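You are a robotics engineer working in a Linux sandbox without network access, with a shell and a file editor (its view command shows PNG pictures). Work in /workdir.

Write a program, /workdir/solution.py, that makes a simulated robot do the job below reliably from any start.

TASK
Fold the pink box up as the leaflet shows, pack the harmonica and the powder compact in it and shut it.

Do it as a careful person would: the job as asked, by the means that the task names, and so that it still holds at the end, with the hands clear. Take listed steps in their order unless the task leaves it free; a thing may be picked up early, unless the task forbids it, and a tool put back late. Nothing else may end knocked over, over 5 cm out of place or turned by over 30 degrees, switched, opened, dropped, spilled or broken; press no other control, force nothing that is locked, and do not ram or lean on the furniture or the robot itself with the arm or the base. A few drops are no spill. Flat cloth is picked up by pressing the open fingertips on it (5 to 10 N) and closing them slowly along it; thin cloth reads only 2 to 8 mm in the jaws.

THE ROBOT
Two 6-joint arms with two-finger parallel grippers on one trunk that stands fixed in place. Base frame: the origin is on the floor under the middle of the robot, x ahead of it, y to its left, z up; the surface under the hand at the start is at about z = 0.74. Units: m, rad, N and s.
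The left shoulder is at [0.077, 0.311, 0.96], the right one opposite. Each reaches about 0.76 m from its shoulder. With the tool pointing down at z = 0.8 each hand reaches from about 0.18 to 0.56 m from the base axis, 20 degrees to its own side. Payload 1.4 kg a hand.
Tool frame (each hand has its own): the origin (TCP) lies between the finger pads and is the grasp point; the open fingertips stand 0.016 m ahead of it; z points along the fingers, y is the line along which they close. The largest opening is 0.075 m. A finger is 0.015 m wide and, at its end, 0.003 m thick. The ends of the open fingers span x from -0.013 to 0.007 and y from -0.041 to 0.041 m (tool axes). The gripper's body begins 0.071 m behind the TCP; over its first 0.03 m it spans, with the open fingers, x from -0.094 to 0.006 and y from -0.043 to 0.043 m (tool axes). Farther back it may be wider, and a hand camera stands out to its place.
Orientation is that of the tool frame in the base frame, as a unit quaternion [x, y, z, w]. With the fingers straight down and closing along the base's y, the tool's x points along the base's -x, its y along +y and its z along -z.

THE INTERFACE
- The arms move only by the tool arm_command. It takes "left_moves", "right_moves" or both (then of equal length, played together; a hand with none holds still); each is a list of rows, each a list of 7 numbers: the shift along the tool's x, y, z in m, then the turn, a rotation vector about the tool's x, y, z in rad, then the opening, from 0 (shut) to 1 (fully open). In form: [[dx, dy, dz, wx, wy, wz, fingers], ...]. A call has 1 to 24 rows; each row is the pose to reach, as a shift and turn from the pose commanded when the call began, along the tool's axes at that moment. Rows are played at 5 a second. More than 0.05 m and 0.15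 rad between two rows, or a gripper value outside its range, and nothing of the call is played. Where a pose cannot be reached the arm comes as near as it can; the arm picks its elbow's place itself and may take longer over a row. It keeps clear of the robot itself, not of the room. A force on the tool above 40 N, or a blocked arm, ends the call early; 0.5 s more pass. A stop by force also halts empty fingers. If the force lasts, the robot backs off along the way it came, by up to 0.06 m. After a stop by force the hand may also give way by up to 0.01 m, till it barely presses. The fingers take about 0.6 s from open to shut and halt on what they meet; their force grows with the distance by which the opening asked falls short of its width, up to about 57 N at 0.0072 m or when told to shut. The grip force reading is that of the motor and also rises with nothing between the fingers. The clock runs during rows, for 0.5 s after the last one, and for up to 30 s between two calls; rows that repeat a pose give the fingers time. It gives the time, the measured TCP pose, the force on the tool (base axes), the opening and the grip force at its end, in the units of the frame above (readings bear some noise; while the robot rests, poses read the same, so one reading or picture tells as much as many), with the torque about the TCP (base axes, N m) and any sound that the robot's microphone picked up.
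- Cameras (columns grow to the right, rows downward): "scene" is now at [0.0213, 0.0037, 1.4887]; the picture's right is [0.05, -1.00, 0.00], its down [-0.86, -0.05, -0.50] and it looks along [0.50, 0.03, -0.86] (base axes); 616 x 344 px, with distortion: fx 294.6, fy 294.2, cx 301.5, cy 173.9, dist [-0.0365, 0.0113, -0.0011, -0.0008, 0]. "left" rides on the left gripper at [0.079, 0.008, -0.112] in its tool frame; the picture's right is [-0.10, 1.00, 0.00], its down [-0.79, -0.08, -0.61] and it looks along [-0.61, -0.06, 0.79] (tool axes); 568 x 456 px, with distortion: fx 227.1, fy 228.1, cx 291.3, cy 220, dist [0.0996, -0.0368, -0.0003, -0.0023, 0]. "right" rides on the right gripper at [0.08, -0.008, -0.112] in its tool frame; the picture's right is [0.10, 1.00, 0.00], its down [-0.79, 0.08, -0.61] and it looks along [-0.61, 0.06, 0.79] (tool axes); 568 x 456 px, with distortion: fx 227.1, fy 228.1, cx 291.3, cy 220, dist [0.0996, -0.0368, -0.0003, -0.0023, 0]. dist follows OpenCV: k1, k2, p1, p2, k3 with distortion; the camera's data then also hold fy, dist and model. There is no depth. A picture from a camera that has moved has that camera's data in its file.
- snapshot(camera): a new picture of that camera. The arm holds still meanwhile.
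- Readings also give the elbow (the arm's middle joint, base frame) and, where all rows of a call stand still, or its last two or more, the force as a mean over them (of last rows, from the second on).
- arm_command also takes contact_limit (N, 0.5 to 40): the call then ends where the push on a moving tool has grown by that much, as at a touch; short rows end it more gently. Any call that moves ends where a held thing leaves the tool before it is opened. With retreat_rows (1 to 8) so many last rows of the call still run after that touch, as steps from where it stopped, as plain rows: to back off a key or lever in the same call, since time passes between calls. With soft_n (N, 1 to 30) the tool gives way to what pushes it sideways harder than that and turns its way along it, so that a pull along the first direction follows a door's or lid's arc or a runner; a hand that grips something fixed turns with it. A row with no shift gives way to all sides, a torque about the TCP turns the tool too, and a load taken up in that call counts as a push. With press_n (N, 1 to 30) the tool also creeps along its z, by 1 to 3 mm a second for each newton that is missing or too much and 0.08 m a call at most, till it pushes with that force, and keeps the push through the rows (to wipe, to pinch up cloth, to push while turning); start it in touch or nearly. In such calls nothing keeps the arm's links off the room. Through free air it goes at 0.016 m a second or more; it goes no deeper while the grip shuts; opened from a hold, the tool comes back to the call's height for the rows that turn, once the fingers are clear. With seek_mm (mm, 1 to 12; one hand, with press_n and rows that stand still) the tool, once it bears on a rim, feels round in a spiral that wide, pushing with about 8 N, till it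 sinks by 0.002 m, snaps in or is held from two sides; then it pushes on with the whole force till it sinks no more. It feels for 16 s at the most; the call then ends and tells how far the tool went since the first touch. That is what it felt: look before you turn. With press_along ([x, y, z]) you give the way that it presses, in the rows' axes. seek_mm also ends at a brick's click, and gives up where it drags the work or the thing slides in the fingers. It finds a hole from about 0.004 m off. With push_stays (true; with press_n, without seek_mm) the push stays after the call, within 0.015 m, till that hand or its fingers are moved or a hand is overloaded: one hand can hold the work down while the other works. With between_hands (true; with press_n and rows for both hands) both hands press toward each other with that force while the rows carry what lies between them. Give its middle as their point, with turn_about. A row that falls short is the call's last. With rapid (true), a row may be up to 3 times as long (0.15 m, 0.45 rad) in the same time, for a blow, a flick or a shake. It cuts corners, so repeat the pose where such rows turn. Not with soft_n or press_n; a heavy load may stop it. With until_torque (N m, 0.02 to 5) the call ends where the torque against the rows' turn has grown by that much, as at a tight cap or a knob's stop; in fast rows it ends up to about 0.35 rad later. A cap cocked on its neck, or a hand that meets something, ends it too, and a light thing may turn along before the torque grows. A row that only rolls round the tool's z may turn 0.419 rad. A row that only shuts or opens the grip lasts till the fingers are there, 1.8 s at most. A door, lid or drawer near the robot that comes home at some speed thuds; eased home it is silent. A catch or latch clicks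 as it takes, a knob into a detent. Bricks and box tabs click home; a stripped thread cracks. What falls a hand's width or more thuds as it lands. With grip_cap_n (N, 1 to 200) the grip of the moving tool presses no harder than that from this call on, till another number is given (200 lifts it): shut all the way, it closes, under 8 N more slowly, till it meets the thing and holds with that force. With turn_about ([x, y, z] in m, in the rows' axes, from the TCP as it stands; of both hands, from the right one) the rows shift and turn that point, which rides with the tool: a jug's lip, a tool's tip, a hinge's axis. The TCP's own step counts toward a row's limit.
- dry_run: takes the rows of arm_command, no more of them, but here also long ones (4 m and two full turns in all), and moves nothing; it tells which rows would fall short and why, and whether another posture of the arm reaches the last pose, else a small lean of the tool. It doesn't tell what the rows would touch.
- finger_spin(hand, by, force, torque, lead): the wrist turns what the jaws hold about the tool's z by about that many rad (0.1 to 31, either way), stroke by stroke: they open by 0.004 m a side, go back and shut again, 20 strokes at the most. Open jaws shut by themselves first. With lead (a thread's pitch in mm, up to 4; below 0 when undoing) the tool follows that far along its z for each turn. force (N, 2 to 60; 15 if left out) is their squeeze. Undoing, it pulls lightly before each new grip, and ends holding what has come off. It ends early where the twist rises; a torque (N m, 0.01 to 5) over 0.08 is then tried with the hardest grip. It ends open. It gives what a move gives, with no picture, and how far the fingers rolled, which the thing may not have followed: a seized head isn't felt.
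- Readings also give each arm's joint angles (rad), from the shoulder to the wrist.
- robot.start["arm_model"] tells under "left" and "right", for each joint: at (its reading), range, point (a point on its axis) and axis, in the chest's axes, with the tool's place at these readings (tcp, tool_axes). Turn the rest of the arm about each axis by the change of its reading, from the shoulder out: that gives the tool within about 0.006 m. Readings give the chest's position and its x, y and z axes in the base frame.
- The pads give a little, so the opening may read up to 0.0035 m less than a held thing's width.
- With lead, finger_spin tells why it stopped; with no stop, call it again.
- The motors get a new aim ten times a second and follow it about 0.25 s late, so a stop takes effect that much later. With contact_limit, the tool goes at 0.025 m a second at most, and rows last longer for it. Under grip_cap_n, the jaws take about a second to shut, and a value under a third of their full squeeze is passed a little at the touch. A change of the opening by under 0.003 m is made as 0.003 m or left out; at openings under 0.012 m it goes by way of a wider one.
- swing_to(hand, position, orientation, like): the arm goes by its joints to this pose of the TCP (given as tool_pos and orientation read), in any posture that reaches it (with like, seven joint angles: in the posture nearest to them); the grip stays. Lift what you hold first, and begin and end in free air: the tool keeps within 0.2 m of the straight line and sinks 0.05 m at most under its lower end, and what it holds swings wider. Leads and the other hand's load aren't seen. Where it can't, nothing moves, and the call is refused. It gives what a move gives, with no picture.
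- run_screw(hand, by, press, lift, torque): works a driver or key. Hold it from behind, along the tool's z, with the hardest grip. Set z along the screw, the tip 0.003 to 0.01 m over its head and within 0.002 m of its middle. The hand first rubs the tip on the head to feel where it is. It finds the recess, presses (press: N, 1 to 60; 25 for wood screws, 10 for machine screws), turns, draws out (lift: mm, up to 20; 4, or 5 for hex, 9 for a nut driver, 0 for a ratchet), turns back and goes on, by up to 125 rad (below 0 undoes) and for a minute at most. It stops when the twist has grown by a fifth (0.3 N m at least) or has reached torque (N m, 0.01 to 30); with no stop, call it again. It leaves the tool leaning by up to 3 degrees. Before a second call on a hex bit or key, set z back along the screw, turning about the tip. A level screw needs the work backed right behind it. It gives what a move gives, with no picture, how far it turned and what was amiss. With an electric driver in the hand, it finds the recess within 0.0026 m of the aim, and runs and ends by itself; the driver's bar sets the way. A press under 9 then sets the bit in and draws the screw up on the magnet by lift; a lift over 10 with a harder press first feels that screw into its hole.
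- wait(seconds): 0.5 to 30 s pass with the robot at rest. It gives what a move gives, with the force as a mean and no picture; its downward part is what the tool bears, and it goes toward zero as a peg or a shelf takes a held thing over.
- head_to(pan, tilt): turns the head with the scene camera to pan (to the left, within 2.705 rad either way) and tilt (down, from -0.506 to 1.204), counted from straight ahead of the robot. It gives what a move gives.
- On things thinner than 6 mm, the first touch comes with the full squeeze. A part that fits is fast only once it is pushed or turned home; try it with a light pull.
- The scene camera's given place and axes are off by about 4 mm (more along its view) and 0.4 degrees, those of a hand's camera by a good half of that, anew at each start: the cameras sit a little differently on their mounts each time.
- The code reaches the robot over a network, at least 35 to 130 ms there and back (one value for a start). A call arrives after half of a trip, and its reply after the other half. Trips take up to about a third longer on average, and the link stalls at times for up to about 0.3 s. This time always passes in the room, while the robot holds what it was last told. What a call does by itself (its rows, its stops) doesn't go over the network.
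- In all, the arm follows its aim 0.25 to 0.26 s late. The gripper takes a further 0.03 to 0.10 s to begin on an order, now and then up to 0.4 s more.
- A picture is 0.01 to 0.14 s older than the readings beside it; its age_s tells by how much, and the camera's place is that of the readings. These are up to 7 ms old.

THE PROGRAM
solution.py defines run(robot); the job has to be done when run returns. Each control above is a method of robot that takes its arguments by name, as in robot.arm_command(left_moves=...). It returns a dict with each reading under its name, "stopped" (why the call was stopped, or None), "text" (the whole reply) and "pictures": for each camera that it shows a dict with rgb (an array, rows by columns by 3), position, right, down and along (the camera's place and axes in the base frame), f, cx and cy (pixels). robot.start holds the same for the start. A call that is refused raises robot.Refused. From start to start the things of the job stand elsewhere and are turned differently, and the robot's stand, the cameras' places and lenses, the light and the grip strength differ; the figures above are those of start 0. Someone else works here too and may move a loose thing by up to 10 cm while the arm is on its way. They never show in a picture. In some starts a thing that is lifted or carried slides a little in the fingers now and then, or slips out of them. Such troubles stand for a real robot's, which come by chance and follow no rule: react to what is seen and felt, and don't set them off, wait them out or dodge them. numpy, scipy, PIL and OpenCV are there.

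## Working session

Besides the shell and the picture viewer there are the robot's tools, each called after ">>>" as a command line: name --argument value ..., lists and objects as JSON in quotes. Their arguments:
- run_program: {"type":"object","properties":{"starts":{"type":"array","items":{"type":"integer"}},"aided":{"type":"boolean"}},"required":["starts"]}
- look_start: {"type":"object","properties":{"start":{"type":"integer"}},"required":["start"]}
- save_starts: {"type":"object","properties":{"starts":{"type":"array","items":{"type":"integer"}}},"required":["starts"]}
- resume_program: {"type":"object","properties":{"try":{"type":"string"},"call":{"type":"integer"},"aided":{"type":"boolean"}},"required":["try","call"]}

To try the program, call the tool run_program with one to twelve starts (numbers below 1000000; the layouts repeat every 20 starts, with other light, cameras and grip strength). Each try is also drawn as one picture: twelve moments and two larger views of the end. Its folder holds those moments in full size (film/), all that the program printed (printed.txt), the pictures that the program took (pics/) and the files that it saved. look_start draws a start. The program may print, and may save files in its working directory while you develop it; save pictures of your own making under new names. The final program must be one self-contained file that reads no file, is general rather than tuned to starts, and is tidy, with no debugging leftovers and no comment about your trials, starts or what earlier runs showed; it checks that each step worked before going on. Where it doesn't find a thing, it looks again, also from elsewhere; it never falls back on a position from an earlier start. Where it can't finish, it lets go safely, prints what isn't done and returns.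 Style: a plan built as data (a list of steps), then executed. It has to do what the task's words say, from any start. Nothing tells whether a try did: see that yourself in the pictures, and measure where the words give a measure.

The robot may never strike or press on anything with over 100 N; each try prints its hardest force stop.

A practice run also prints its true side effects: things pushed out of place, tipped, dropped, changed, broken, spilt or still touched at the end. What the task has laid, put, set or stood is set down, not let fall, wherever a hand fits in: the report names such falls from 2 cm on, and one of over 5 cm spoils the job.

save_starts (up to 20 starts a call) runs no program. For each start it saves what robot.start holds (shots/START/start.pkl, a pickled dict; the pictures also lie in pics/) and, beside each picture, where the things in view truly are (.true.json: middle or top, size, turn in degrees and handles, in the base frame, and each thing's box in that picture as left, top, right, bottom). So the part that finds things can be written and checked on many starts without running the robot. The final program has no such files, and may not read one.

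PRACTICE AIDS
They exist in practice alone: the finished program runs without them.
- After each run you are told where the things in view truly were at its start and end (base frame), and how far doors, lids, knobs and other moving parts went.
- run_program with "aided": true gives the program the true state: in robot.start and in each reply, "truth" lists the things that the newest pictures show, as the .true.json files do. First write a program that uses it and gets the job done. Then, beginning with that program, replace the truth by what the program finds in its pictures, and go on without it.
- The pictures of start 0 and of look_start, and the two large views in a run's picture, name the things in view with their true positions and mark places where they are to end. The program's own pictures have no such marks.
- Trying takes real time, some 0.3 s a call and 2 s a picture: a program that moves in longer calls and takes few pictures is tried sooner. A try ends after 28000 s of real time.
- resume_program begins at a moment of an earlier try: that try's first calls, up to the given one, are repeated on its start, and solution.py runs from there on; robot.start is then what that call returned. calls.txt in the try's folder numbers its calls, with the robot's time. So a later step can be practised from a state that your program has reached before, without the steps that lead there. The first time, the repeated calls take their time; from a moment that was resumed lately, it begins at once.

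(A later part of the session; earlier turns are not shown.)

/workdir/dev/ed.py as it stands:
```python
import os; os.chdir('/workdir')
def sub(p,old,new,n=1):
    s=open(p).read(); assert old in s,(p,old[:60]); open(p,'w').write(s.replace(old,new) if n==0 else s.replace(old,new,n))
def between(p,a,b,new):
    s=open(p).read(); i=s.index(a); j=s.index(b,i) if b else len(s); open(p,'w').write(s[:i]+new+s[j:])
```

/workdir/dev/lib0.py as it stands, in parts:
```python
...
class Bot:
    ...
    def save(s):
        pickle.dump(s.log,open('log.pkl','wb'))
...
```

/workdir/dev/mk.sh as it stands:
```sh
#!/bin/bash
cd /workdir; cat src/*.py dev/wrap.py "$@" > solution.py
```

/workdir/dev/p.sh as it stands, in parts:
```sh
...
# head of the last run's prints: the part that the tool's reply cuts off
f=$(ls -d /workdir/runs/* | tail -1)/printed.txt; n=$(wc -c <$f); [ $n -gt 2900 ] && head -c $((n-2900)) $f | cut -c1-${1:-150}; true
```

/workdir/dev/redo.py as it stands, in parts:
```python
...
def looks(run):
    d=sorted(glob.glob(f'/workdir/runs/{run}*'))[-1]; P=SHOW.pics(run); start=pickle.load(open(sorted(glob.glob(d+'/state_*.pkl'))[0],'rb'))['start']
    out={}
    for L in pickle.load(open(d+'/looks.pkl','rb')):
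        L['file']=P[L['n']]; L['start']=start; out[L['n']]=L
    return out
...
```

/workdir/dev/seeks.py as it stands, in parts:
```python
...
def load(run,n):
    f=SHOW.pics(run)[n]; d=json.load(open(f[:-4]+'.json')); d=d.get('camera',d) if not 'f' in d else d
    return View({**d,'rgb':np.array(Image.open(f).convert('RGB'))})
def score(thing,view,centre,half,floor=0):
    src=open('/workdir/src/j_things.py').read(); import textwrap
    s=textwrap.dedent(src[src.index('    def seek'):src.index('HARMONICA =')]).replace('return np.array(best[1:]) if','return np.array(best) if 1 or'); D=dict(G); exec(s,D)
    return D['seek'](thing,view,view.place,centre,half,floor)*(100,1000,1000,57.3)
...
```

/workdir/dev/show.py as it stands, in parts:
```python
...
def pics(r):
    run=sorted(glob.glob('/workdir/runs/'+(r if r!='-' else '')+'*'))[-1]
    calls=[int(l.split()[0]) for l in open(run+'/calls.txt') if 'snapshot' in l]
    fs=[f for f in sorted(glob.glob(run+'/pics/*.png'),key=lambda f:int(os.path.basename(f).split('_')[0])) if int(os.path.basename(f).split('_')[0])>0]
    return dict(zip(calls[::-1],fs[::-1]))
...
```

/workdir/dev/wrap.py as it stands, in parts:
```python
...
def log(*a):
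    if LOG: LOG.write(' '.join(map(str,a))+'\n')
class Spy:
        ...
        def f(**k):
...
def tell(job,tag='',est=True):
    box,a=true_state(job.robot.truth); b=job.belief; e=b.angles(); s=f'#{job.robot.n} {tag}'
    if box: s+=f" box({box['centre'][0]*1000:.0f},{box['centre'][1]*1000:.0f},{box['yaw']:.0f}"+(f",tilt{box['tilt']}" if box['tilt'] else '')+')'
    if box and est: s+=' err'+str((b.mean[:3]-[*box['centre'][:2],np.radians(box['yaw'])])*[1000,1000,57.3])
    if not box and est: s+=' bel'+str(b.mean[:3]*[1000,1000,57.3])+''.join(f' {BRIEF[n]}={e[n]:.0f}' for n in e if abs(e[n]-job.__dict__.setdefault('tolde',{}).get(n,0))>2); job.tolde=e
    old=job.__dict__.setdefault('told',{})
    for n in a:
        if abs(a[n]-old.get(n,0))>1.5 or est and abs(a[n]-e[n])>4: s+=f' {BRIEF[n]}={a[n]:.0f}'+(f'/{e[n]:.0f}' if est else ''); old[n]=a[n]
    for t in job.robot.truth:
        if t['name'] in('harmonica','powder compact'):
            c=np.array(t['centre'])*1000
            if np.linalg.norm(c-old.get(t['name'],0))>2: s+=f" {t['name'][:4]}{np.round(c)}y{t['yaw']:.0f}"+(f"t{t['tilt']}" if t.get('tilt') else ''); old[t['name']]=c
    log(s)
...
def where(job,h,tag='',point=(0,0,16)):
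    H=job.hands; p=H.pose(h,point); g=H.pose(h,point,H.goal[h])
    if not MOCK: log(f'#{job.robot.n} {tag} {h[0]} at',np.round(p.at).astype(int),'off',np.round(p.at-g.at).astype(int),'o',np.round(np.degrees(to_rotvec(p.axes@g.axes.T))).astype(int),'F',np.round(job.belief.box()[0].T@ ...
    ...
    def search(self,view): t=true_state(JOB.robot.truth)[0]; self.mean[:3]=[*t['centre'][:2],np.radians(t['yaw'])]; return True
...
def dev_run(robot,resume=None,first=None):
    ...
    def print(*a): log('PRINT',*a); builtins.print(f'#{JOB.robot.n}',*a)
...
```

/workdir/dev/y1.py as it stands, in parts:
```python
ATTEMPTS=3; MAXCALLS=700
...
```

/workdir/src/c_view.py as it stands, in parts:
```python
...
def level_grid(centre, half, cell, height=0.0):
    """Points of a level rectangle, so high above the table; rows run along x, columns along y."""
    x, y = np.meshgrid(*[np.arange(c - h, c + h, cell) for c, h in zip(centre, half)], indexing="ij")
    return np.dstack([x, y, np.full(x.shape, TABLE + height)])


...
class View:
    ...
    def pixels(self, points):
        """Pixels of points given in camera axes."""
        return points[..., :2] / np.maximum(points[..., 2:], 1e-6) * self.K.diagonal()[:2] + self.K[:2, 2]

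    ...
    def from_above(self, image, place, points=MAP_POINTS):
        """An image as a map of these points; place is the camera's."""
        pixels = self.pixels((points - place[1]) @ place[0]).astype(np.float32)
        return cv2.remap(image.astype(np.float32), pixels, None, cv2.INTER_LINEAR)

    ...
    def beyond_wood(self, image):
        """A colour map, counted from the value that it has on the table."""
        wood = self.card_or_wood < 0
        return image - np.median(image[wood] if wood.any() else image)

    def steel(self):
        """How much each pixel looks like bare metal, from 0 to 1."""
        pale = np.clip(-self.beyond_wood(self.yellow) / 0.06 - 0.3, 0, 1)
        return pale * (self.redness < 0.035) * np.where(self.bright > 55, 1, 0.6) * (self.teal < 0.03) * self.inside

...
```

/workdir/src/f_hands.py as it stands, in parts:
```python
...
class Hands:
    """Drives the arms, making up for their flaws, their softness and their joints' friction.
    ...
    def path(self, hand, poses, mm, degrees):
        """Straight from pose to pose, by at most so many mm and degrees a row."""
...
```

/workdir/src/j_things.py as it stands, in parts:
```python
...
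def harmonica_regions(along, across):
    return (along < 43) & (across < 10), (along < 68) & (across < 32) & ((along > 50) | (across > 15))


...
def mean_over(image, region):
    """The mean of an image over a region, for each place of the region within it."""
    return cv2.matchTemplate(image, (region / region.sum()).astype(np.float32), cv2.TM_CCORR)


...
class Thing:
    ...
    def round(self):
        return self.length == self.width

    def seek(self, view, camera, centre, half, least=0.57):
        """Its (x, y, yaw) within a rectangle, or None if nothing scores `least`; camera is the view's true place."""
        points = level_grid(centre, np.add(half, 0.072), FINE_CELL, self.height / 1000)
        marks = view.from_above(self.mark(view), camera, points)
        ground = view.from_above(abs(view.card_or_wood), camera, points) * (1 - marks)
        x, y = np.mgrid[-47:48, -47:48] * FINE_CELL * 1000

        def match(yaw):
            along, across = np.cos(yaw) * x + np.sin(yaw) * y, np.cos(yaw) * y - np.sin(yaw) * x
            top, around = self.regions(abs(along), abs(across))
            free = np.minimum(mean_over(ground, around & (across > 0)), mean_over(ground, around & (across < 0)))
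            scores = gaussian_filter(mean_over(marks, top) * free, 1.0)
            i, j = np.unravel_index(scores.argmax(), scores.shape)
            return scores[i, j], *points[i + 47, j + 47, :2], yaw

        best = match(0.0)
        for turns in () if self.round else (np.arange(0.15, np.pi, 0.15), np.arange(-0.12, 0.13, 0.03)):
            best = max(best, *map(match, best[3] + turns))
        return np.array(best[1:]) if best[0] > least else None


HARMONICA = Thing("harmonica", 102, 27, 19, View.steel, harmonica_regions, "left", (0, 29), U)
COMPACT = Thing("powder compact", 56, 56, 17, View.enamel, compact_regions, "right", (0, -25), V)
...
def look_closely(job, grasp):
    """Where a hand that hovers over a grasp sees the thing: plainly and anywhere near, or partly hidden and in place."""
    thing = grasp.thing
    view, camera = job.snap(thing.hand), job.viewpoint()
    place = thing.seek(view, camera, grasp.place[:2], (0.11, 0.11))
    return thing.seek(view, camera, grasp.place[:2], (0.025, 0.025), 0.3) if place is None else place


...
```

```bash
cd /workdir; sed -n '/== 20/,/== 21/p' runs/108_start133/log.txt | cut -c1-250 | head -24; echo; sed -n '/== 3/,/== 4/p' runs/108_start123/log.txt | cut -c1-200; grep -B4 -A2 STOP runs/108_start153/log.txt | cut -c1-180
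```

```text
== 20 raise the back wall and the lid @345 t=572.9
#347 raise_lid:9 l at [-71 205  73] off [ 1  0 -1] o [0 0 0] F [-2  1  1] gap 40.1 g0
#348 l(122, 141) box(371,-105,-5) err[-0.  -1.  -0.1] w-=97/101
#349 raise_lid:11 l at [-72 204  38] off [ 0 -1 -1] o [0 0 0] F [0 0 1] gap 40.1 g0
#350 raise_lid:12 l at [-74 204  37] off [-1 -1 -2] o [0 0 0] F [-2  1  2] gap 2.3 g19
#351 raise_lid:13 l at [-78 100 127] off [ 1  4 -6] o [1 0 0] F [-3  5 -4] gap 2.7 g16
#352 raise_lid:15 l at [-73 149 103] off [  2 -16   1] o [-3  0  0] F [ 4 -4  0] gap 2.7 g17
  #353 ! left hand out of reach, approached as far as the arm can: row 1 (row 1: the arm can't take that pose from this posture; short by 0.0 m and 0.052 rad)
  #354 swing_to left [0. 0. 0.]
#354 raise_lid:16 l at [-73 146 103] off [0 0 0] o [0 0 0] F [ 0  0 -1] gap 14.4 g0
PRINT Trouble while trying to raise the back wall and the lid: the left arm was stopped: a pose is out of reach
#355 let_go:7 l at [-73 146 103] off [0 0 0] o [0 0 0] F [-1 -1  1] gap 29.5 g0
#356 let_go:8 l at [-73 175 126] off [ 0 -1  1] o [0 0 0] F [-1  1  0] gap 29.5 g0
#358 let_go:7 r at [ 28 -75  19] off [-1  0 -1] o [0 0 0] F [ 2  1 -2] gap 40.5 g0
#359 let_go:8 r at [  30 -104  125] off [1 0 0] o [0 0 0] F [-2  1 -3] gap 40.5 g0
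  #361 swing_to left [ 1. -0. -0.]
  #362 swing_to right [0. 0. 0.]
#363 s(202, 288) box(372,-105,-5) err[ 1.6 -0.4 -3.8] w-=92/101
#365 hold_front:4 r at [ 30 -35  89] off [ 0 -2  1] o [0 0 0] F [2 0 2] gap 50.3 g0
#366 r(70, 89) box(372,-105,-5) err[ 0.1 -0.3 -0. ] back=16/-0
#367 hold_front:6 r at [ 28 -33  28] off [-2  0  0] o [0 0 0] F [1 0 0] gap 50.3 g0
#368 hold_front:7 r at [ 26 -33  26] off [-4  0 -2] o [0 1 0] F [1 0 1] gap 8.6 g58
#369 hold_front:12 r at [ 27 -36  24] off [-3 -3 -4] o [-1  0  0] F [-1  1 19] gap 8.6 g58
#371 raise_lid:9 l at [-73 204  72] off [-1 -1 -2] o [0 0 0] F [ 1 -1  1] gap 39.5 g0

== 3 make room for the blank @32 t=45.9
    middle_of_table -64
    seek None
    seek None
    seek None
PRINT Trouble while trying to make room for the blank: the harmonica is not to be seen
  #39 swing_to left [ 0. -0. -0.]
  #40 swing_to right [ 0.  0. -0.]
#42 s(531, 561) box(347,-32,-8) err[1.1 1.3 0. ]
#45 s(447, 488) box(347,-32,-8) err[0.9 1.1 0. ]
#46 touch_down:2 l at [ 24 165  14] off [-1  0 -1] o [0 0 0] F [0 0 2] gap 0.0 g44
#47 touch_down:4 l at [ 26 165   3] off [1 0 0] o [0 0 0] F [ 1  0 11] gap 0.0 g44
#48 touch_down:2 r at [ -41 -120   14] off [-1  0 -1] o [0 0 0] F [ 0 -1  2] gap 0.0 g45
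#49 touch_down:4 r at [ -42 -121    3] off [-2 -1  0] o [-1  0  0] F [ 1  0 10] gap 0.0 g44
#50 both[ -5  -1 -11] l at [ 11 167   3] off [ 4 -1  0] o [ 0 -1  0] F [7 0 9] gap 0.0 g44
#50 both[  6   0 -13] r at [ -26 -126    3] off [-6 -2  0] o [-1  1  0] F [-9 -1 13] gap 0.0 g45
#51 both[ -6  -1 -11] l at [-12 168   3] off [-2  1  0] o [0 0 0] F [9 0 9] gap 0.0 g44
#51 both[  7   1 -13] r at [  -1 -127    3] off [-2 -2  0] o [0 0 0] F [-10  -1  15] gap 0.0 g45
#52 both[ -6  -1 -11] l at [-31 167   3] off [-5  2  0] o [0 1 0] F [6 0 9] gap 0.0 g44
#52 both[  7   1 -13] r at [  25 -125    2] off [ 3 -1 -1] o [ 0 -1  0] F [-9 -2 14] gap 0.0 g44
#53 both[ -5  -1 -11] l at [-46 161   3] off [-3  3  0] o [0 1 0] F [6 2 9] gap 0.0 g44
#53 both[  7   1 -13] r at [  47 -122    2] off [ 5 -1 -1] o [ 0 -1  0] F [-9 -3 14] gap 0.0 g44
#54 both[ -5  -1 -11] l at [-60 154   2] off [-2  4 -1] o [1 0 0] F [6 2 9] gap 0.0 g44
#54 both[  6   1 -13] r at [  65 -118    3] off [ 2 -2  0] o [0 0 0] F [-11  -4  15] gap 0.0 g45
#55 both[0 0 0] l at [-58 155   3] off [2 0 1] o [ 0 -1  0] F [ 2  0 -2] gap 0.0 g44
#55 both[0 0 0] r at [  63 -117    5] off [-2  1  3] o [0 1 0] F [2 1 1] gap 0.0 g44
#56 both[0 0 0] l at [-57 157  63] off [ 1  2 -1] o [0 0 0] F [ 0  1 -2] gap 0.0 g44
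#56 both[0 0 0] r at [  63 -117   66] off [-1 -1  0] o [0 0 0] F [ 3  1 -3] gap 0.0 g45
#57 s(427, 452) box(371,-30,25) err[1.4 1.7 0.6]
#58 let_go:7 r at [ -38 -124   66] off [-2  1  0] o [0 0 0] F [ 3 -1  0] gap 0.0 g45
#59 let_go:8 r at [ -37 -154  126] off [-1  0  1] o [0 0 0] F [-7  3 -1] gap 0.0 g45
#61 let_go:7 l at [ 17 171  63] off [1 0 0] o [0 0 0] F [-2  1  0] gap 0.0 g44
#62 let_go:8 l at [ 16 200 125] off [ 1 -1  0] o [0 0 0] F [ 2 -5  1] gap 0.0 g44
    middle_of_table -64
    seek [586.5 158.5  55. ]
    free_spot None
    seek [ 583.5 -264.5    0. ]
    free_spot None
== 4 slide the blank into reach @66 t=85.4
#74 pry_up:20 l at [-70  41  49] off [0 1 1] o [0 0 0] F [ 1  0 -1] gap 74.9 g0
#75 l(159, 198) box(369,-8,24) err[-1.1 -1.3  0.2] s-=13/14
#76 touch_down:2 l at [-148   41   39] off [-1  1 -1] o [0 0 0] F [-1  6  2] gap 74.9 g0
#77 touch_down:4 l at [-147   39   18] off [ 0 -1  3] o [0 0 0] F [-1 -1  1] gap 74.9 g0
  #78 STOP stopped in row 3 (left hand): the force on the tool passed its limit at 40 N (the readings are from after the stop); the commanded pose is now the mea
  #79 swing_to left [-0.  0.  0.]
#79 pinch_up:5 l at [-113   39   21] off [0 0 0] o [0 0 0] F [ 0 -2 -1] gap 54.7 g0
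--
#243 r(133, 140) box(364,-6,23) err[-1.2  4.2  0.6] rim=2/4 fe-=89/86 inner=22/32 front=86/84 fe+=89/86 s-=85/90
#244 push:2 r at [-38 -71  75] off [ 0 -6 -4] o [-1  0  0] F [ 3 -8  3] gap 35.8 g0
#245 push:2 r at [-38 -67  73] off [ 0 -7 -1] o [-1  0  0] F [  0 -10   7] gap 29.8 g0
#246 push:2 r at [-38 -56  62] off [ 0 -1 -4] o [-1  0  0] F [ 1 -4  7] gap 25.0 g6
  #247 STOP stopped in row 2 (right hand): the held thing left the tool; the commanded pose is now the measured one
  #248 swing_to right [ 0. -0.  1.]
#250 push:2 r at [-38 -56  61] off [ 0 -3  5] o [-1  0  0] F [-1 -4 10] gap 22.4 g3
```

```bash
cd /workdir; cat dev/seeks.py | head -40; ls runs/108_start123/pics | head -40 | tr '\n' ' '; sed -n 1,75p src/c_view.py
```

```text
"""seeks.py run call thing : offline seek with nominal camera"""
from redo import *
import json
def load(run,n):
    f=SHOW.pics(run)[n]; d=json.load(open(f[:-4]+'.json')); d=d.get('camera',d) if not 'f' in d else d
    return View({**d,'rgb':np.array(Image.open(f).convert('RGB'))})
def score(thing,view,centre,half,floor=0):
    src=open('/workdir/src/j_things.py').read(); import textwrap
    s=textwrap.dedent(src[src.index('    def seek'):src.index('HARMONICA =')]).replace('return np.array(best[1:]) if','return np.array(best) if 1 or'); D=dict(G); exec(s,D)
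    return D['seek'](thing,view,view.place,centre,half,floor)*(100,1000,1000,57.3)
if __name__=='__main__':
    for run,n,c in(('081_start2',382,(.38,.05)),('081_start2',367,(.52,.28)),('081_start2',238,(.49,.26)),('081_start2',379,(.45,.03)),('081_start2',364,(.45,.03))):
        v=load(run,n); print(run,n,score(HARMONICA,v,c,(.11,.11) if v.width<600 else (.27,.44)))
    v=load('081_start2',382); Image.fromarray(np.hstack([v.rgb.clip(0,255),np.dstack([v.steel()*255,(v.card_or_wood>0)*255,(v.card_or_wood<0)*155])]).astype(np.uint8)).save('/workdir/v/a.png')
000_left.json 000_left.png 000_right.json 000_right.png 000_scene.json 000_scene.png 004_scene.json 004_scene.png 006_left.json 006_left.png 009_left.json 009_left.png 011_left.json 011_left.png 014_left.json 014_left.png 016_left.json 016_left.png 018_left.json 018_left.png 021_scene.json 021_scene.png 023_right.json 023_right.png 026_right.json 026_right.png 028_right.json 028_right.png 031_right.json 031_right.png 033_right.json 033_right.png 036_right.json 036_right.png 038_scene.json 038_scene.png 039_scene.json 039_scene.png 040_scene.json 040_scene.png 
# ---------------------------------------------------------------- pictures

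def level_grid(centre, half, cell, height=0.0):
    """Points of a level rectangle, so high above the table; rows run along x, columns along y."""
    x, y = np.meshgrid(*[np.arange(c - h, c + h, cell) for c, h in zip(centre, half)], indexing="ij")
    return np.dstack([x, y, np.full(x.shape, TABLE + height)])


MAP_CELL = 0.004
MAP_POINTS = level_grid((0.4, 0), (0.4, 0.6), MAP_CELL)


def dark_tip(bright, near, half=14, zoom=8):
    """The pixel of the top of a dark wedge that rises from below to about the pixel `near`, or None."""
    size = 2 * half + 1
    patch = cv2.resize(cv2.getRectSubPix(bright, (size, size), tuple(map(float, near))), None,
                       fx=zoom, fy=zoom, interpolation=cv2.INTER_CUBIC)
    dark, light = np.percentile(patch, 3), np.median(patch[:half * zoom])
    _, labels, stats, _ = cv2.connectedComponentsWithStats((patch < (dark + light) / 2).astype(np.uint8))
    if light < 1.4 * dark or len(stats) < 2:
        return None
    rows, columns = np.nonzero(labels == 1 + stats[1:, cv2.CC_STAT_AREA].argmax())
    top = columns[rows < rows.min() + 1.5 * zoom]
    if rows.min() == 0 or np.ptp(top) > 8 * zoom:
        return None
    return near + (np.array([top.mean() + 0.5, rows.min()]) / zoom - size / 2)


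class View:
    """A picture without its lens distortion, and the colour maps that the fits use."""

    def __init__(self, picture):
        self.K = np.array([[picture["f"], 0, picture["cx"]], [0, picture["fy"], picture["cy"]], [0, 0, 1]])
        rgb = np.ascontiguousarray(picture["rgb"])
        self.height, self.width = rgb.shape[:2]
        maps = cv2.initUndistortRectifyMap(self.K, np.array(picture["dist"], float), None, self.K,
                                           (self.width, self.height), cv2.CV_32FC1)
        self.rgb = cv2.remap(rgb.astype(np.float32), *maps, cv2.INTER_CUBIC)
        self.inside = cv2.erode(cv2.remap(np.ones(rgb.shape[:2], np.uint8), *maps, cv2.INTER_NEAREST),
                                np.ones((5, 5)), borderValue=0)
        r, g, b = gaussian_filter(self.rgb, (0.7, 0.7, 0)).transpose(2, 0, 1)
        self.pink = r + b - 2 * g
        self.yellow = (g - b) / (g + 25)
        self.teal = (g - r) / (g + r + 25)
        self.bright = (r + g + b) / 3
        self.redness = self.pink / (3 * self.bright + 30)
        self.place = (np.array([picture["right"], picture["down"], picture["along"]]).T,
                      np.array(picture["position"]))

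    def pixels(self, points):
        """Pixels of points given in camera axes."""
        return points[..., :2] / np.maximum(points[..., 2:], 1e-6) * self.K.diagonal()[:2] + self.K[:2, 2]

    def sample(self, image, pixels):
        return map_coordinates(image, [pixels[..., 1], pixels[..., 0]], order=1, mode="constant")

    def from_above(self, image, place, points=MAP_POINTS):
        """An image as a map of these points; place is the camera's."""
        pixels = self.pixels((points - place[1]) @ place[0]).astype(np.float32)
        return cv2.remap(image.astype(np.float32), pixels, None, cv2.INTER_LINEAR)

    @cached_property
    def card_or_wood(self):
        """1 where the picture shows pink card, -1 where it shows the table, else 0."""
        card = (self.redness > 0.035 + 0.25 * self.yellow.clip(0)) & (self.yellow < 0.16) & (self.teal < -0.02)
        wood = (self.redness < 0.04) & (self.yellow > 0.16) & (self.yellow < 0.42) & (self.teal < -0.035)
        return (card.astype(np.float32) - wood) * self.inside

    def beyond_wood(self, image):
        """A colour map, counted from the value that it has on the table."""
        wood = self.card_or_wood < 0
        return image - np.median(image[wood] if wood.any() else image)

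    def steel(self):
```

```bash
cd /workdir; sed -n 75,90p src/c_view.py; export OMP_NUM_THREADS=1; cd dev; cat > /tmp/t2.py <<'E'
import sys; sys.path.insert(0,'/workdir/dev')
from seeks import *
P=SHOW.pics('108_start123'); print([k for k in sorted(P) if k<70 and 'scene' in P[k]])
ims=[]
for n in [k for k in sorted(P) if 25<k<70 and 'scene' in P[k]]:
    v=load('108_start123',n); s=score(HARMONICA,v,(.45,.03),(.27,.44)); print(n,np.round(s))
    px=v.pixels((np.array([.588,.159,.755])-v.place[1])@v.place[0]).astype(int); c=lambda a:a[max(px[1]-35,0):px[1]+35,px[0]-35:px[0]+35]
    a=np.vstack([c(v.rgb.clip(0,255)),c(np.dstack([v.steel()*255,(v.card_or_wood>0)*255,(v.card_or_wood<0)*155]))]).astype(np.uint8)
    ims.append(cv2.resize(a,(210,420),interpolation=cv2.INTER_NEAREST))
Image.fromarray(np.hstack(ims[:4]+ims[-1:])).save('/workdir/v/a.png')
E
python /tmp/t2.py
```

```text
    def steel(self):
        """How much each pixel looks like bare metal, from 0 to 1."""
        pale = np.clip(-self.beyond_wood(self.yellow) / 0.06 - 0.3, 0, 1)
        return pale * (self.redness < 0.035) * np.where(self.bright > 55, 1, 0.6) * (self.teal < 0.03) * self.inside

    def enamel(self):
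        """How much each pixel looks like green enamel, from 0 to 1."""
        return np.clip(self.beyond_wood(self.teal) / 0.05 - 0.8, 0, 1) * (self.bright > 30) * self.inside

    def paint(self, canvas, corners, value, scale):
        """Fills the outline of a convex body whose corners are given in camera axes (mm)."""
        ahead, behind = corners[corners[:, 2] >= 15], corners[corners[:, 2] < 15]
        if not len(ahead):
            return
        cuts = [a + (b - a) * (15 - a[2]) / (b[2] - a[2]) for a in ahead for b in behind]
        pixels = (self.pixels(np.vstack([ahead, *cuts])) + 0.5) * scale - 0.5
[4, 18, 32, 33, 34, 36, 38, 42, 45, 57, 64, 65, 66]
32 [ 57. 593. 169.  55.]
33 [ 56. 593. 169.  55.]
34 [ 56. 593. 169.  55.]
36 [ 46. 704.  42.  95.]
38 [ 42. 711.  37.  95.]
42 [ 59. 591. 168.  55.]
45 [ 28. 525. 172.  83.]
57 [ 46. 710.  39.  95.]
64 [ 64. 591. 168.  55.]
65 [ 60. 591. 168.  55.]
66 [ 61. 593. 169.  55.]
```

View /workdir/v/a.png

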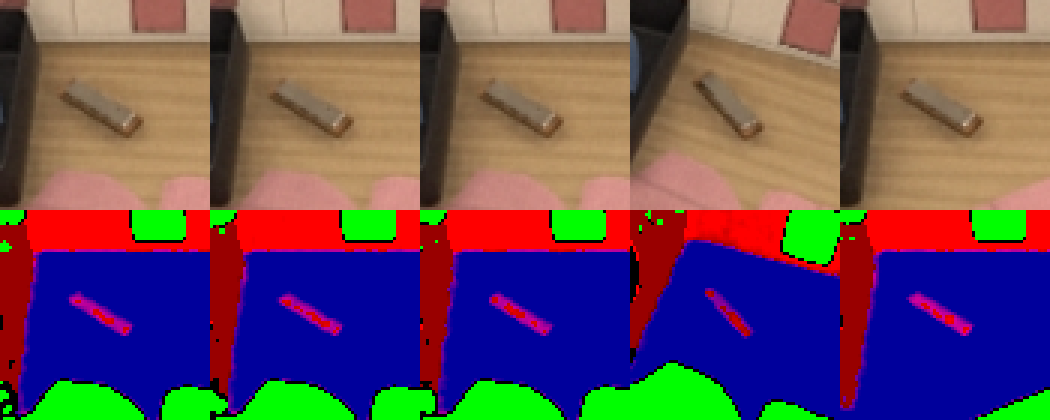

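```bash
cd /workdir; cat dev/redo.py | head -20; sed -n 1,22p dev/show.py; cat > /tmp/ds.py <<'E'
import sys; sys.path.insert(0,'/workdir/dev')
from seeks import *
import glob,pickle,os,re
runs={}
for d in sorted(glob.glob('/workdir/runs/*')):
    n=int(d.split('start')[1]); k=int(os.path.basename(d)[:3])
    if k>=60 and len(glob.glob(d+'/pics/*scene.png'))>12: runs.setdefault(n,[]).append(d)
DS=[]
for n,ds in sorted(runs.items()):
    dev=[d for d in ds if os.path.exists(d+'/looks.pkl') and os.path.exists(d+'/state_0.pkl')]
    d=(dev or ds)[-1]; run=os.path.basename(d); P=SHOW.pics(run)
    if dev:
        L=[l for l in pickle.load(open(d+'/looks.pkl','rb')) if l['camera']=='scene']
        st={pickle.load(open(f,'rb'))['i']:int(re.search(r'state_(\d+)',f)[1]) for f in glob.glob(d+'/state_*.pkl')}
        for i in (3,16,21,22,23):
            if i not in st: continue
            ks=[k for k in sorted(P) if 'scene' in P[k] and (k>st[i] if i<23 else k<=st[i])]
            if not ks: continue
            k=ks[0] if i<23 else ks[-1]
            l=min(L,key=lambda l:abs(l['n']-k)+(0 if any(t['name']=='harmonica' for t in l['truth']) else 99))
            T={t['name']:t['centre'][:2] for t in l['truth']}
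            if abs(l['n']-k)<=6 and 'harmonica' in T: DS.append((run,k,i,T['harmonica'],T.get('powder compact')))
    else:
        T={t['name']:t['centre'][:2] for t in json.load(open(f'/workdir/shots/{n%20}/pics/000_scene.true.json'))['things']}
        ks=[k for k in sorted(P) if 'scene' in P[k] and k>=32]
        if ks and ks[0]<40: DS.append((run,ks[0],3,T['harmonica'],T.get('powder compact')))
T=DS[[d[0] for d in DS].index('108_start123')]
DS+=[(T[0],k,3,*T[3:]) for k in (36,38)]
pickle.dump(DS,open('/tmp/ds.pkl','wb')); print(len(DS),len(runs),sorted(runs))
E
OMP_NUM_THREADS=1 python /tmp/ds.py
```

```text
"""offline replay of looks: from redo import *; for L in looks(run): ..."""
import sys,glob,pickle,types,os; sys.path.insert(0,'/workdir/dev')
from PIL import Image
import show as SHOW
M=types.ModuleType('sol'); sys.modules['sol']=M; G=M.__dict__
exec(''.join(open(f).read() for f in sorted(glob.glob('/workdir/src/*.py'))),G); globals().update({k:v for k,v in G.items() if k[0]!='_'})
np.set_printoptions(precision=1,suppress=True,linewidth=200,legacy='1.25')
TRUE={'side+':'right side','side-':'left side','front ear+':'right front ear','front ear-':'left front ear','back ear+':'right back ear','back ear-':'left back ear','front':'front wall','rim':'wall top','inner':'inner wall','back':'back wall','lid':'lid','flap':'lid flap','wing+':'right lid wing','wing-':'left lid wing'}
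def true_state(truth):
    a={}; box=None
    for t in truth:
        if t['name']=='pink box': box=t
        for n,tn in TRUE.items():
            if t['name']=='pink box '+tn: a[n]=t['now']
    return box,a
def looks(run):
    d=sorted(glob.glob(f'/workdir/runs/{run}*'))[-1]; P=SHOW.pics(run); start=pickle.load(open(sorted(glob.glob(d+'/state_*.pkl'))[0],'rb'))['start']
    out={}
    for L in pickle.load(open(d+'/looks.pkl','rb')):
        L['file']=P[L['n']]; L['start']=start; out[L['n']]=L
"""show.py RUN call[:crop] ... (call numbers of snapshots); RUN:call picks from another run"""
import sys,glob,os
from PIL import Image
def pics(r):
    run=sorted(glob.glob('/workdir/runs/'+(r if r!='-' else '')+'*'))[-1]
    calls=[int(l.split()[0]) for l in open(run+'/calls.txt') if 'snapshot' in l]
    fs=[f for f in sorted(glob.glob(run+'/pics/*.png'),key=lambda f:int(os.path.basename(f).split('_')[0])) if int(os.path.basename(f).split('_')[0])>0]
    return dict(zip(calls[::-1],fs[::-1]))
if __name__=='__main__':
  if len(sys.argv)<3: print([f'{k}{os.path.basename(f).split("_")[1][0]}' for k,f in sorted(pics(sys.argv[1]).items())]); sys.exit()
  ims=[]
  for a in sys.argv[2:]:
    r,a=a.split('/') if '/' in a else (sys.argv[1],a)
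    a,*crop=a.split(':'); f=pics(r)[int(a)]
    im=Image.open(f).convert('RGB')
    if crop: im=im.crop(tuple(map(int,crop[0].split(','))))
    elif 'scene' in f: im=im.crop((170,70,430,265))
    else: im=im.crop((40,0,528,366))
    ims.append(im.resize((480,int(480*im.height/im.width)),Image.LANCZOS))
  n=len(ims); c=min(n,3) if n!=4 else 2; h=max(i.height for i in ims)
  W=Image.new('RGB',(480*c,h*((n+c-1)//c)))
  for i,im in enumerate(ims): W.paste(im,(480*(i%c),h*(i//c)))Traceback (most recent call last):
  File "/tmp/ds.py", line 24, in <module>
    T={t['name']:t['centre'][:2] for t in json.load(open(f'/workdir/shots/{n%20}/pics/000_scene.true.json'))['things']}
                 ~^^^^^^^^^^
KeyError: 'centre'
```

```bash
cd /workdir; sed -i "s/for t in json.load(open(f'\/workdir\/shots\/{n%20}\/pics\/000_scene.true.json'))\['things'\]}/for t in json.load(open(f'\/workdir\/shots\/{n%20}\/pics\/000_scene.true.json'))['things'] if 'centre' in t}/; s/for t in l\['truth'\]}/for t in l['truth'] if 'centre' in t}/" /tmp/ds.py; sed -i "s/if ks and ks\[0\]<40:/if ks and ks[0]<40 and 'harmonica' in T:/" /tmp/ds.py; OMP_NUM_THREADS=1 python /tmp/ds.py
cat > dev/detect.py <<'E'
"""detect.py part nparts : true and false scores of harmonica detectors over /tmp/ds.pkl"""
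import sys; sys.path.insert(0,'/workdir/dev')
from seeks import *
cv2.setNumThreads(1)
DS=pickle.load(open('/tmp/ds.pkl','rb'))
x,y=np.mgrid[-47:48,-47:48]*1.5
def steel(v,scale,off):
    pale=np.clip(-v.beyond_wood(v.yellow)/scale-off,0,1)
    return pale*(v.redness<0.035)*np.where(v.bright>55,1,0.6)*(v.teal<0.03)*v.inside
def scores(v,truth,variants):
    pts=level_grid((.45,.03),np.add((.27,.44),.072),.0015,.019); inner=pts[47:-47,47:-47,:2]; d=np.linalg.norm(inner-truth,axis=2); out={}
    for sk in {k[0] for k in variants}:
        m=v.from_above(steel(v,*sk),v.place,pts); g=v.from_above(abs(v.card_or_wood),v.place,pts)*(1-m)
        for yaw in np.arange(0,np.pi,.13):
            al,ac=np.cos(yaw)*x+np.sin(yaw)*y,np.cos(yaw)*y-np.sin(yaw)*x
            top,ar=harmonica_regions(abs(al),abs(ac)); T=mean_over(m,top)
            free=np.minimum(mean_over(g,ar&(ac>0)),mean_over(g,ar&(ac<0)))
            end=(abs(al)>50)&(abs(al)<68)&(abs(ac)<12)
            e=[mean_over(m,end&(al*s>0)) for s in(1,-1)]
            F={'old':T*free,'min':(T-np.minimum(*e))*free,'mean':(T-(e[0]+e[1])/2)*free}
            for k in variants:
                if k[0]==sk:
                    s=gaussian_filter(F[k[1]],1.0); o=out.setdefault(k,[0,0,None]); o[0]=max(o[0],s[d<.025].max()); f=np.where(d>.07,s,0)
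                    if f.max()>o[1]: o[1]=f.max(); o[2]=inner.reshape(-1,2)[f.argmax()]
    return out
if __name__=='__main__':
    V=[(s,f) for s in((.06,.3),(.04,.4)) for f in('old','min','mean')]; R=[]
    for run,k,i,h,c in DS[int(sys.argv[1])::int(sys.argv[2])]: R.append((run,k,i,scores(load(run,k),h,V)))
    pickle.dump(R,open(f'/tmp/R{sys.argv[1]}.pkl','wb'))
E
cat > /tmp/rep.py <<'E'
import pickle,numpy as np
R=sum((pickle.load(open(f'/tmp/R{i}.pkl','rb')) for i in(0,1)),[])
for k in R[0][3]:
    t=sorted((round(float(r[3][k][0]),2),r[0][:3]+r[0][9:]+f':{r[1]}/{r[2]}') for r in R)[:6]; f=sorted(((round(float(r[3][k][1]),2),r[0][:3]+r[0][9:]+f':{r[1]}',np.round(r[3][k][2],2).tolist()) for r in R),reverse=True)[:3]
    print(k,'\n  true',*t,'\n  false',*f)
E
cd dev; export OMP_NUM_THREADS=1; (timeout 560 python detect.py 0 2 & timeout 560 python detect.py 1 2; wait); python /tmp/rep.py
```

```text
117 48 [0, 2, 3, 6, 7, 8, 10, 16, 24, 26, 29, 30, 32, 43, 47, 48, 51, 53, 54, 55, 57, 58, 59, 100, 101, 102, 104, 105, 106, 109, 110, 112, 115, 120, 123, 125, 126, 127, 128, 131, 133, 134, 135, 136, 137, 138, 139, 153]
((0.04, 0.4), 'old') 
  true (0.0, '08330:424/22') (0.02, '0813:432/22') (0.03, '0798:469/22') (0.06, '0817:413/22') (0.09, '08332:453/22') (0.51, '108123:38/3') 
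  false (0.56, '108126:442', [0.28, -0.11]) (0.52, '108126:424', [0.28, -0.11]) (0.52, '099104:32', [0.43, -0.36])
((0.04, 0.4), 'min') 
  true (0.0, '08330:424/22') (0.02, '0813:432/22') (0.03, '0798:469/22') (0.06, '0817:413/22') (0.09, '08332:453/22') (0.51, '108123:38/3') 
  false (0.52, '099104:32', [0.43, -0.36]) (0.52, '09847:33', [0.43, -0.32]) (0.51, '09858:429', [0.36, -0.41])
((0.04, 0.4), 'mean') 
  true (0.0, '0813:432/22') (0.0, '08330:424/22') (0.01, '0798:469/22') (0.01, '0817:413/22') (0.04, '08332:453/22') (0.51, '108123:38/3') 
  false (0.48, '108123:376', [0.71, 0.04]) (0.48, '108123:33', [0.71, 0.04]) (0.48, '09843:389', [0.7, 0.03])
((0.06, 0.3), 'old') 
  true (0.0, '08330:424/22') (0.01, '0813:432/22') (0.02, '0798:469/22') (0.04, '0817:413/22') (0.06, '08332:453/22') (0.32, '108123:38/3') 
  false (0.53, '09847:408', [0.42, -0.31]) (0.53, '09847:33', [0.42, -0.32]) (0.52, '099104:32', [0.43, -0.36])
((0.06, 0.3), 'min') 
  true (0.0, '08330:424/22') (0.01, '0813:432/22') (0.02, '0798:469/22') (0.04, '0817:413/22') (0.06, '08332:453/22') (0.32, '108123:38/3') 
  false (0.53, '09847:408', [0.42, -0.31]) (0.53, '09847:33', [0.42, -0.32]) (0.52, '099104:32', [0.43, -0.36])
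((0.06, 0.3), 'mean') 
  true (0.0, '0813:432/22') (0.0, '08330:424/22') (0.01, '0798:469/22') (0.02, '0817:413/22') (0.04, '08332:453/22') (0.32, '108123:38/3') 
  false (0.48, '09843:33', [0.7, 0.03]) (0.47, '108123:394', [0.71, 0.04]) (0.47, '108123:376', [0.71, 0.04])
```

```bash
cd /workdir; cat > /tmp/rep.py <<'E'
import pickle,numpy as np
R=sum((pickle.load(open(f'/tmp/R{i}.pkl','rb')) for i in(0,1)),[])
R=[r for r in R if max(v[0] for v in r[3].values())>.1]
for k in R[0][3]:
    t=sorted((round(float(r[3][k][0]),2),r[0][:3]+'_'+r[0][9:]+f':{r[1]}/{r[2]}') for r in R); f=sorted(((round(float(r[3][k][1]),2),r[0][:3]+'_'+r[0][9:]+f':{r[1]}',np.round(r[3][k][2],2).tolist()) for r in R),reverse=True)
    print(k,' true',*[f'{a} {b},' for a,b in t[:7]],'med',t[len(t)//2][0],'| false',f[0][0],f[10][0],f[len(f)//2][0],'| margins',np.round(sorted(r[3][k][0]-r[3][k][1] for r in R)[:7],2))
E
python /tmp/rep.py; cd dev; cat > /tmp/t3.py <<'E'
import sys; sys.path.insert(0,'/workdir/dev')
from detect import *
ims=[]
for run,n,p in(('108_start123',38,(.588,.159)),('108_start123',33,(.71,.04)),('099_start104',32,(.43,-.36)),('108_start126',442,(.28,-.11)),('098_start58',429,(.36,-.41))):
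    v=load(run,n); px=v.pixels((np.array([*p,.755])-v.place[1])@v.place[0]).astype(int); c=lambda a:a[max(px[1]-35,0):px[1]+35,px[0]-35:px[0]+35]
    a=np.vstack([c(v.rgb.clip(0,255)),c(np.dstack([steel(v,.04,.4)*255,(v.card_or_wood>0)*255,(v.card_or_wood<0)*155]))]).astype(np.uint8)
    ims.append(cv2.resize(a,(210,420),interpolation=cv2.INTER_NEAREST))
Image.fromarray(np.hstack(ims)).save('/workdir/v/a.png')
E
OMP_NUM_THREADS=1 python /tmp/t3.py
```

```text
((0.04, 0.4), 'old')  true 0.51 108_123:38/3, 0.6 108_126:405/21, 0.62 083_30:397/23, 0.63 108_123:36/3, 0.65 107_136:32/3, 0.67 083_30:379/21, 0.75 081_3:405/23, med 0.88 | false 0.56 0.51 0.47 | margins [0.03 0.1  0.14 0.15 0.2  0.21 0.25]
((0.04, 0.4), 'min')  true 0.51 108_123:38/3, 0.6 108_126:405/21, 0.62 083_30:397/23, 0.63 108_123:36/3, 0.65 107_136:32/3, 0.67 083_30:379/21, 0.75 081_3:405/23, med 0.88 | false 0.52 0.5 0.47 | margins [0.03 0.14 0.14 0.15 0.2  0.2  0.25]
((0.04, 0.4), 'mean')  true 0.51 108_123:38/3, 0.56 107_136:32/3, 0.6 108_126:405/21, 0.62 083_30:397/23, 0.63 108_123:36/3, 0.67 083_30:379/21, 0.69 098_43:407/23, med 0.87 | false 0.48 0.47 0.46 | margins [0.04 0.14 0.15 0.16 0.16 0.22 0.22]
((0.06, 0.3), 'old')  true 0.32 108_123:38/3, 0.41 108_123:36/3, 0.56 108_123:33/3, 0.62 083_30:397/23, 0.66 108_123:357/21, 0.66 108_126:405/21, 0.67 083_30:379/21, med 0.87 | false 0.53 0.51 0.47 | margins [-0.1  -0.05  0.08  0.14  0.19  0.2   0.2 ]
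((0.06, 0.3), 'min')  true 0.32 108_123:38/3, 0.41 108_123:36/3, 0.56 108_123:33/3, 0.62 083_30:397/23, 0.66 108_123:357/21, 0.66 108_126:405/21, 0.67 083_30:379/21, med 0.87 | false 0.53 0.51 0.47 | margins [-0.1  -0.05  0.08  0.14  0.19  0.2   0.2 ]
((0.06, 0.3), 'mean')  true 0.32 108_123:38/3, 0.41 108_123:36/3, 0.56 108_123:33/3, 0.6 107_136:32/3, 0.62 083_30:397/23, 0.66 108_123:357/21, 0.66 108_126:405/21, med 0.86 | false 0.48 0.47 0.46 | margins [-0.09 -0.04  0.08  0.16  0.18  0.19  0.21]
```

View /workdir/v/a.png

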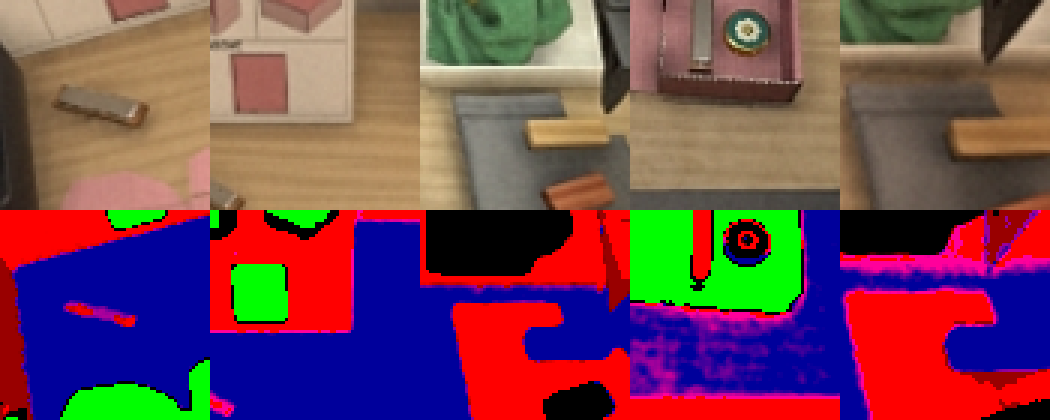

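```bash
cd /workdir; python - <<'E'
s=open('dev/detect.py').read()
s=s.replace("F={'old':T*free,'min':(T-np.minimum(*e))*free,'mean':(T-(e[0]+e[1])/2)*free}","M=(e[0]+e[1])/2; F={'sq':np.sqrt(T.clip(0))*free,'sqmean':np.sqrt((T-M).clip(0))*free,'sqhalf':np.sqrt((T-M/2).clip(0))*free,'sqmin':np.sqrt((T-np.minimum(*e)).clip(0))*free}")
s=s.replace("((.06,.3),(.04,.4)) for f in('old','min','mean')","((.06,.3),(.05,.3)) for f in('sq','sqmean','sqhalf','sqmin')")
open('dev/detect.py','w').write(s)
E
cd dev; export OMP_NUM_THREADS=1; (timeout 570 python detect.py 0 2 & timeout 570 python detect.py 1 2; wait); sed -i 's/>.1\]/>.4]/' /tmp/rep.py; python /tmp/rep.py
```

```text
((0.05, 0.3), 'sq')  true 0.63 108_126:405/21, 0.65 108_123:38/3, 0.69 107_136:32/3, 0.71 083_30:397/23, 0.74 108_123:36/3, 0.77 083_30:379/21, 0.79 098_54:374/21, med 0.91 | false 0.66 0.58 0.51 | margins [0.01 0.15 0.19 0.22 0.22 0.24 0.25]
((0.05, 0.3), 'sqmean')  true 0.62 107_136:32/3, 0.63 108_126:405/21, 0.65 108_123:38/3, 0.71 083_30:397/23, 0.74 108_123:36/3, 0.75 098_43:407/23, 0.76 079_16:33/3, med 0.91 | false 0.55 0.51 0.48 | margins [0.13 0.13 0.17 0.24 0.24 0.27 0.29]
((0.05, 0.3), 'sqhalf')  true 0.63 108_126:405/21, 0.65 107_136:32/3, 0.65 108_123:38/3, 0.71 083_30:397/23, 0.74 108_123:36/3, 0.77 083_30:379/21, 0.78 079_16:33/3, med 0.91 | false 0.56 0.52 0.48 | margins [0.12 0.17 0.17 0.24 0.24 0.29 0.3 ]
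((0.05, 0.3), 'sqmin')  true 0.63 108_126:405/21, 0.65 108_123:38/3, 0.69 107_136:32/3, 0.71 083_30:397/23, 0.74 108_123:36/3, 0.77 083_30:379/21, 0.79 079_16:33/3, med 0.91 | false 0.62 0.56 0.5 | margins [0.05 0.15 0.19 0.22 0.24 0.26 0.26]
((0.06, 0.3), 'sq')  true 0.57 108_123:38/3, 0.64 108_123:36/3, 0.68 108_126:405/21, 0.7 107_136:32/3, 0.71 083_30:397/23, 0.75 108_123:33/3, 0.77 083_30:379/21, med 0.91 | false 0.62 0.55 0.5 | margins [0.07 0.1  0.15 0.22 0.24 0.24 0.26]
((0.06, 0.3), 'sqmean')  true 0.57 108_123:38/3, 0.64 107_136:32/3, 0.64 108_123:36/3, 0.68 108_126:405/21, 0.71 083_30:397/23, 0.75 098_43:407/23, 0.75 108_123:33/3, med 0.91 | false 0.52 0.49 0.47 | margins [0.1  0.15 0.19 0.2  0.24 0.25 0.27]
((0.06, 0.3), 'sqhalf')  true 0.57 108_123:38/3, 0.64 108_123:36/3, 0.67 107_136:32/3, 0.68 108_126:405/21, 0.71 083_30:397/23, 0.75 108_123:33/3, 0.77 083_30:379/21, med 0.91 | false 0.52 0.5 0.48 | margins [0.1  0.15 0.17 0.22 0.24 0.25 0.29]
((0.06, 0.3), 'sqmin')  true 0.57 108_123:38/3, 0.64 108_123:36/3, 0.68 108_126:405/21, 0.7 107_136:32/3, 0.71 083_30:397/23, 0.75 108_123:33/3, 0.77 083_30:379/21, med 0.91 | false 0.59 0.55 0.49 | margins [0.1  0.12 0.15 0.23 0.24 0.24 0.28]
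```

```bash
cd /workdir; python - <<'E'
exec(open('dev/ed.py').read())
import inspect; print(inspect.signature(sub))
E
python - <<'E'
p='/workdir/src/j_things.py'; s=open(p).read()
def sub(a,b):
    global s; assert s.count(a)==1,a; s=s.replace(a,b)
sub('''    return (along < 43) & (across < 10), (along < 68) & (across < 32) & ((along > 50) | (across > 15))
''','''    top, ends = (along < 43) & (across < 10), (along > 50) & (along < 68) & (across < 12)
    return 1.0 * top - ends, (along < 68) & (across < 32) & ((along > 50) | (across > 15))
''')
sub('''    """The mean of an image over a region, for each place of the region within it."""
    return cv2.matchTemplate(image, (region / region.sum()).astype(np.float32), cv2.TM_CCORR)
''','''    """The mean of an image over a region, for each place of the region within it. Negative cells count against it."""
    return cv2.matchTemplate(image, (region / (region > 0).sum()).astype(np.float32), cv2.TM_CCORR).clip(0)
''')
sub("gaussian_filter(mean_over(marks, top) * free, 1.0)","gaussian_filter(np.sqrt(mean_over(marks, top)) * free, 1.0)")
sub("half, least=0.57)","half, least=0.58)")
sub("(0.025, 0.025), 0.3)","(0.025, 0.025), 0.4)")
open(p,'w').write(s)
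p='/workdir/src/c_view.py'; s=open(p).read()
sub("self.beyond_wood(self.yellow) / 0.06 - 0.3","self.beyond_wood(self.yellow) / 0.055 - 0.3")
open(p,'w').write(s)
E
cat > dev/detect2.py <<'E'
"""true score, and best score with the true thing blanked out, of the real seek"""
import sys; sys.path.insert(0,'/workdir/dev')
from seeks import *
import glob,re,os,dataclasses
cv2.setNumThreads(1)
DS=pickle.load(open('/tmp/ds.pkl','rb'))
def both(thing,v,p,centre,half):
    t=score(thing,v,p,(.03,.03))[0]
    px=v.pixels((np.array([*p,.755])-v.place[1])@v.place[0]); r=v.K[0,0]*(thing.length/2000+.012)/np.linalg.norm(np.array([*p,.755])-v.place[1])
    yy,xx=np.mgrid[:v.height,:v.width]; keep=np.hypot(xx-px[0],yy-px[1])>r*1.2
    f=score(dataclasses.replace(thing,mark=lambda v:thing.mark(v)*keep),v,centre,half); return t,f[0],np.round(f[1:3])
R=[]; part=int(sys.argv[1])
for run,k,i,h,c in DS[part::2]:
    v=load(run,k)
    for thing,p in((HARMONICA,h),(COMPACT,c)):
        if p is not None: R.append(('scene',thing.name,run,k,i,*both(thing,v,p,(.45,.03),(.27,.44))))
for run in sorted({d[0] for d in DS})[part::2]:
    d='/workdir/runs/'+run
    if not os.path.exists(d+'/looks.pkl') or int(run[:3])<90: continue
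    L=pickle.load(open(d+'/looks.pkl','rb')); seen={l['n'] for l in L}
    for k,f in SHOW.pics(run).items():
        if 'scene' in f or k in seen or k<33: continue
        thing=HARMONICA if 'left' in f else COMPACT
        T=[t['centre'][:2] for l in L if k-8<l['n']<k for t in l['truth'] if t['name']==thing.name]
        if T: R.append(('hand',thing.name,run,k,0,*both(thing,load(run,k),T[-1],T[-1],(.11,.11))))
pickle.dump(R,open(f'/tmp/R{part}.pkl','wb'))
E
cat > /tmp/rep2.py <<'E'
import pickle,numpy as np
R=sum((pickle.load(open(f'/tmp/R{i}.pkl','rb')) for i in(0,1)),[])
for key in sorted({r[:2] for r in R}):
    S=[r for r in R if r[:2]==key]; n=lambda r:r[2][:3]+'_'+r[2][9:]+f':{r[3]}/{r[4]}'
    print(key,len(S),'\n true',*[f'{r[5]:.0f} {n(r)},' for r in sorted(S,key=lambda r:r[5])[:10]],'med',round(np.median([r[5] for r in S])),'\n false',*[f'{r[6]:.0f} {n(r)} {r[7]},' for r in sorted(S,key=lambda r:-r[6])[:4]])
E
cd dev; export OMP_NUM_THREADS=1; (timeout 570 python detect2.py 0 & timeout 570 python detect2.py 1; wait); python /tmp/rep2.py
```

```text
(p, old, new, n=1)
('hand', 'harmonica') 17 
 true 84 100_115:376/0, 86 108_125:384/0, 87 108_133:413/0, 88 098_53:406/0, 89 098_54:378/0, 90 098_58:396/0, 91 098_47:393/0, 91 098_57:362/0, 93 098_51:400/0, 94 098_43:374/0, med 93 
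 false 48 100_100:375/0 [718. 123.], 46 108_125:384/0 [625. 167.], 45 098_47:393/0 [687. 232.], 44 098_58:396/0 [647. 136.],
('hand', 'powder compact') 21 
 true 68 100_100:394/0, 76 100_100:405/0, 79 098_47:412/0, 82 098_53:425/0, 82 108_133:432/0, 82 100_100:409/0, 82 108_153:415/0, 82 098_51:419/0, 85 098_59:412/0, 85 098_48:370/0, med 85 
 false 36 098_53:425/0 [ 645. -141.], 36 100_100:409/0 [739. -44.], 33 100_115:38/0 [649. -83.], 32 098_54:397/0 [697. -46.],
('scene', 'harmonica') 117 
 true 0 083_30:424/22, 17 079_8:469/22, 17 081_3:432/22, 22 081_7:413/22, 23 083_32:453/22, 61 108_123:38/3, 65 108_126:405/21, 65 107_136:32/3, 69 108_123:36/3, 71 083_30:397/23, med 91 
 false 54 108_126:442/23 [ 276. -122.], 53 081_7:257/16 [480.  85.], 53 098_53:33/3 [225. 195.], 52 083_32:286/16 [479. -30.],
('scene', 'powder compact') 117 
 true 0 079_8:469/22, 0 083_32:453/22, 0 081_3:432/22, 0 081_7:413/22, 0 083_30:424/22, 3 081_2:256/16, 3 081_7:257/16, 8 081_3:252/16, 10 079_8:307/16, 27 083_32:286/16, med 88 
 false 47 083_30:397/23 [ 669. -305.], 46 083_30:379/21 [ 669. -305.], 46 083_30:424/22 [ 671. -303.], 44 083_30:33/3 [ 668. -309.],
```

```bash
cd /workdir; cat > dev/x1.py <<'E'
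LAST=20; ATTEMPTS=1
_call=Hands.call
def call(self,control,**a):
    r=_call(self,control,**a)
    if control=='arm_command' and 'left_moves' in a and JOB.robot.n>=350 and JOB.robot.n<356:
        log('   rows',np.array2string(np.array(a['left_moves'])[[0,1,-1]],precision=4),'\n   q',np.round(r['left_joint angles'],3).tolist(),'goal',np.round(self.goal['left'],3).tolist(),'\n   text',r['text'][:420].replace('\n',' | '))
    return r
Hands.call=call
def run(robot): dev_run(robot,('108_start133',345))
E
dev/mk.sh dev/x1.py
```

```text
(no output)
```

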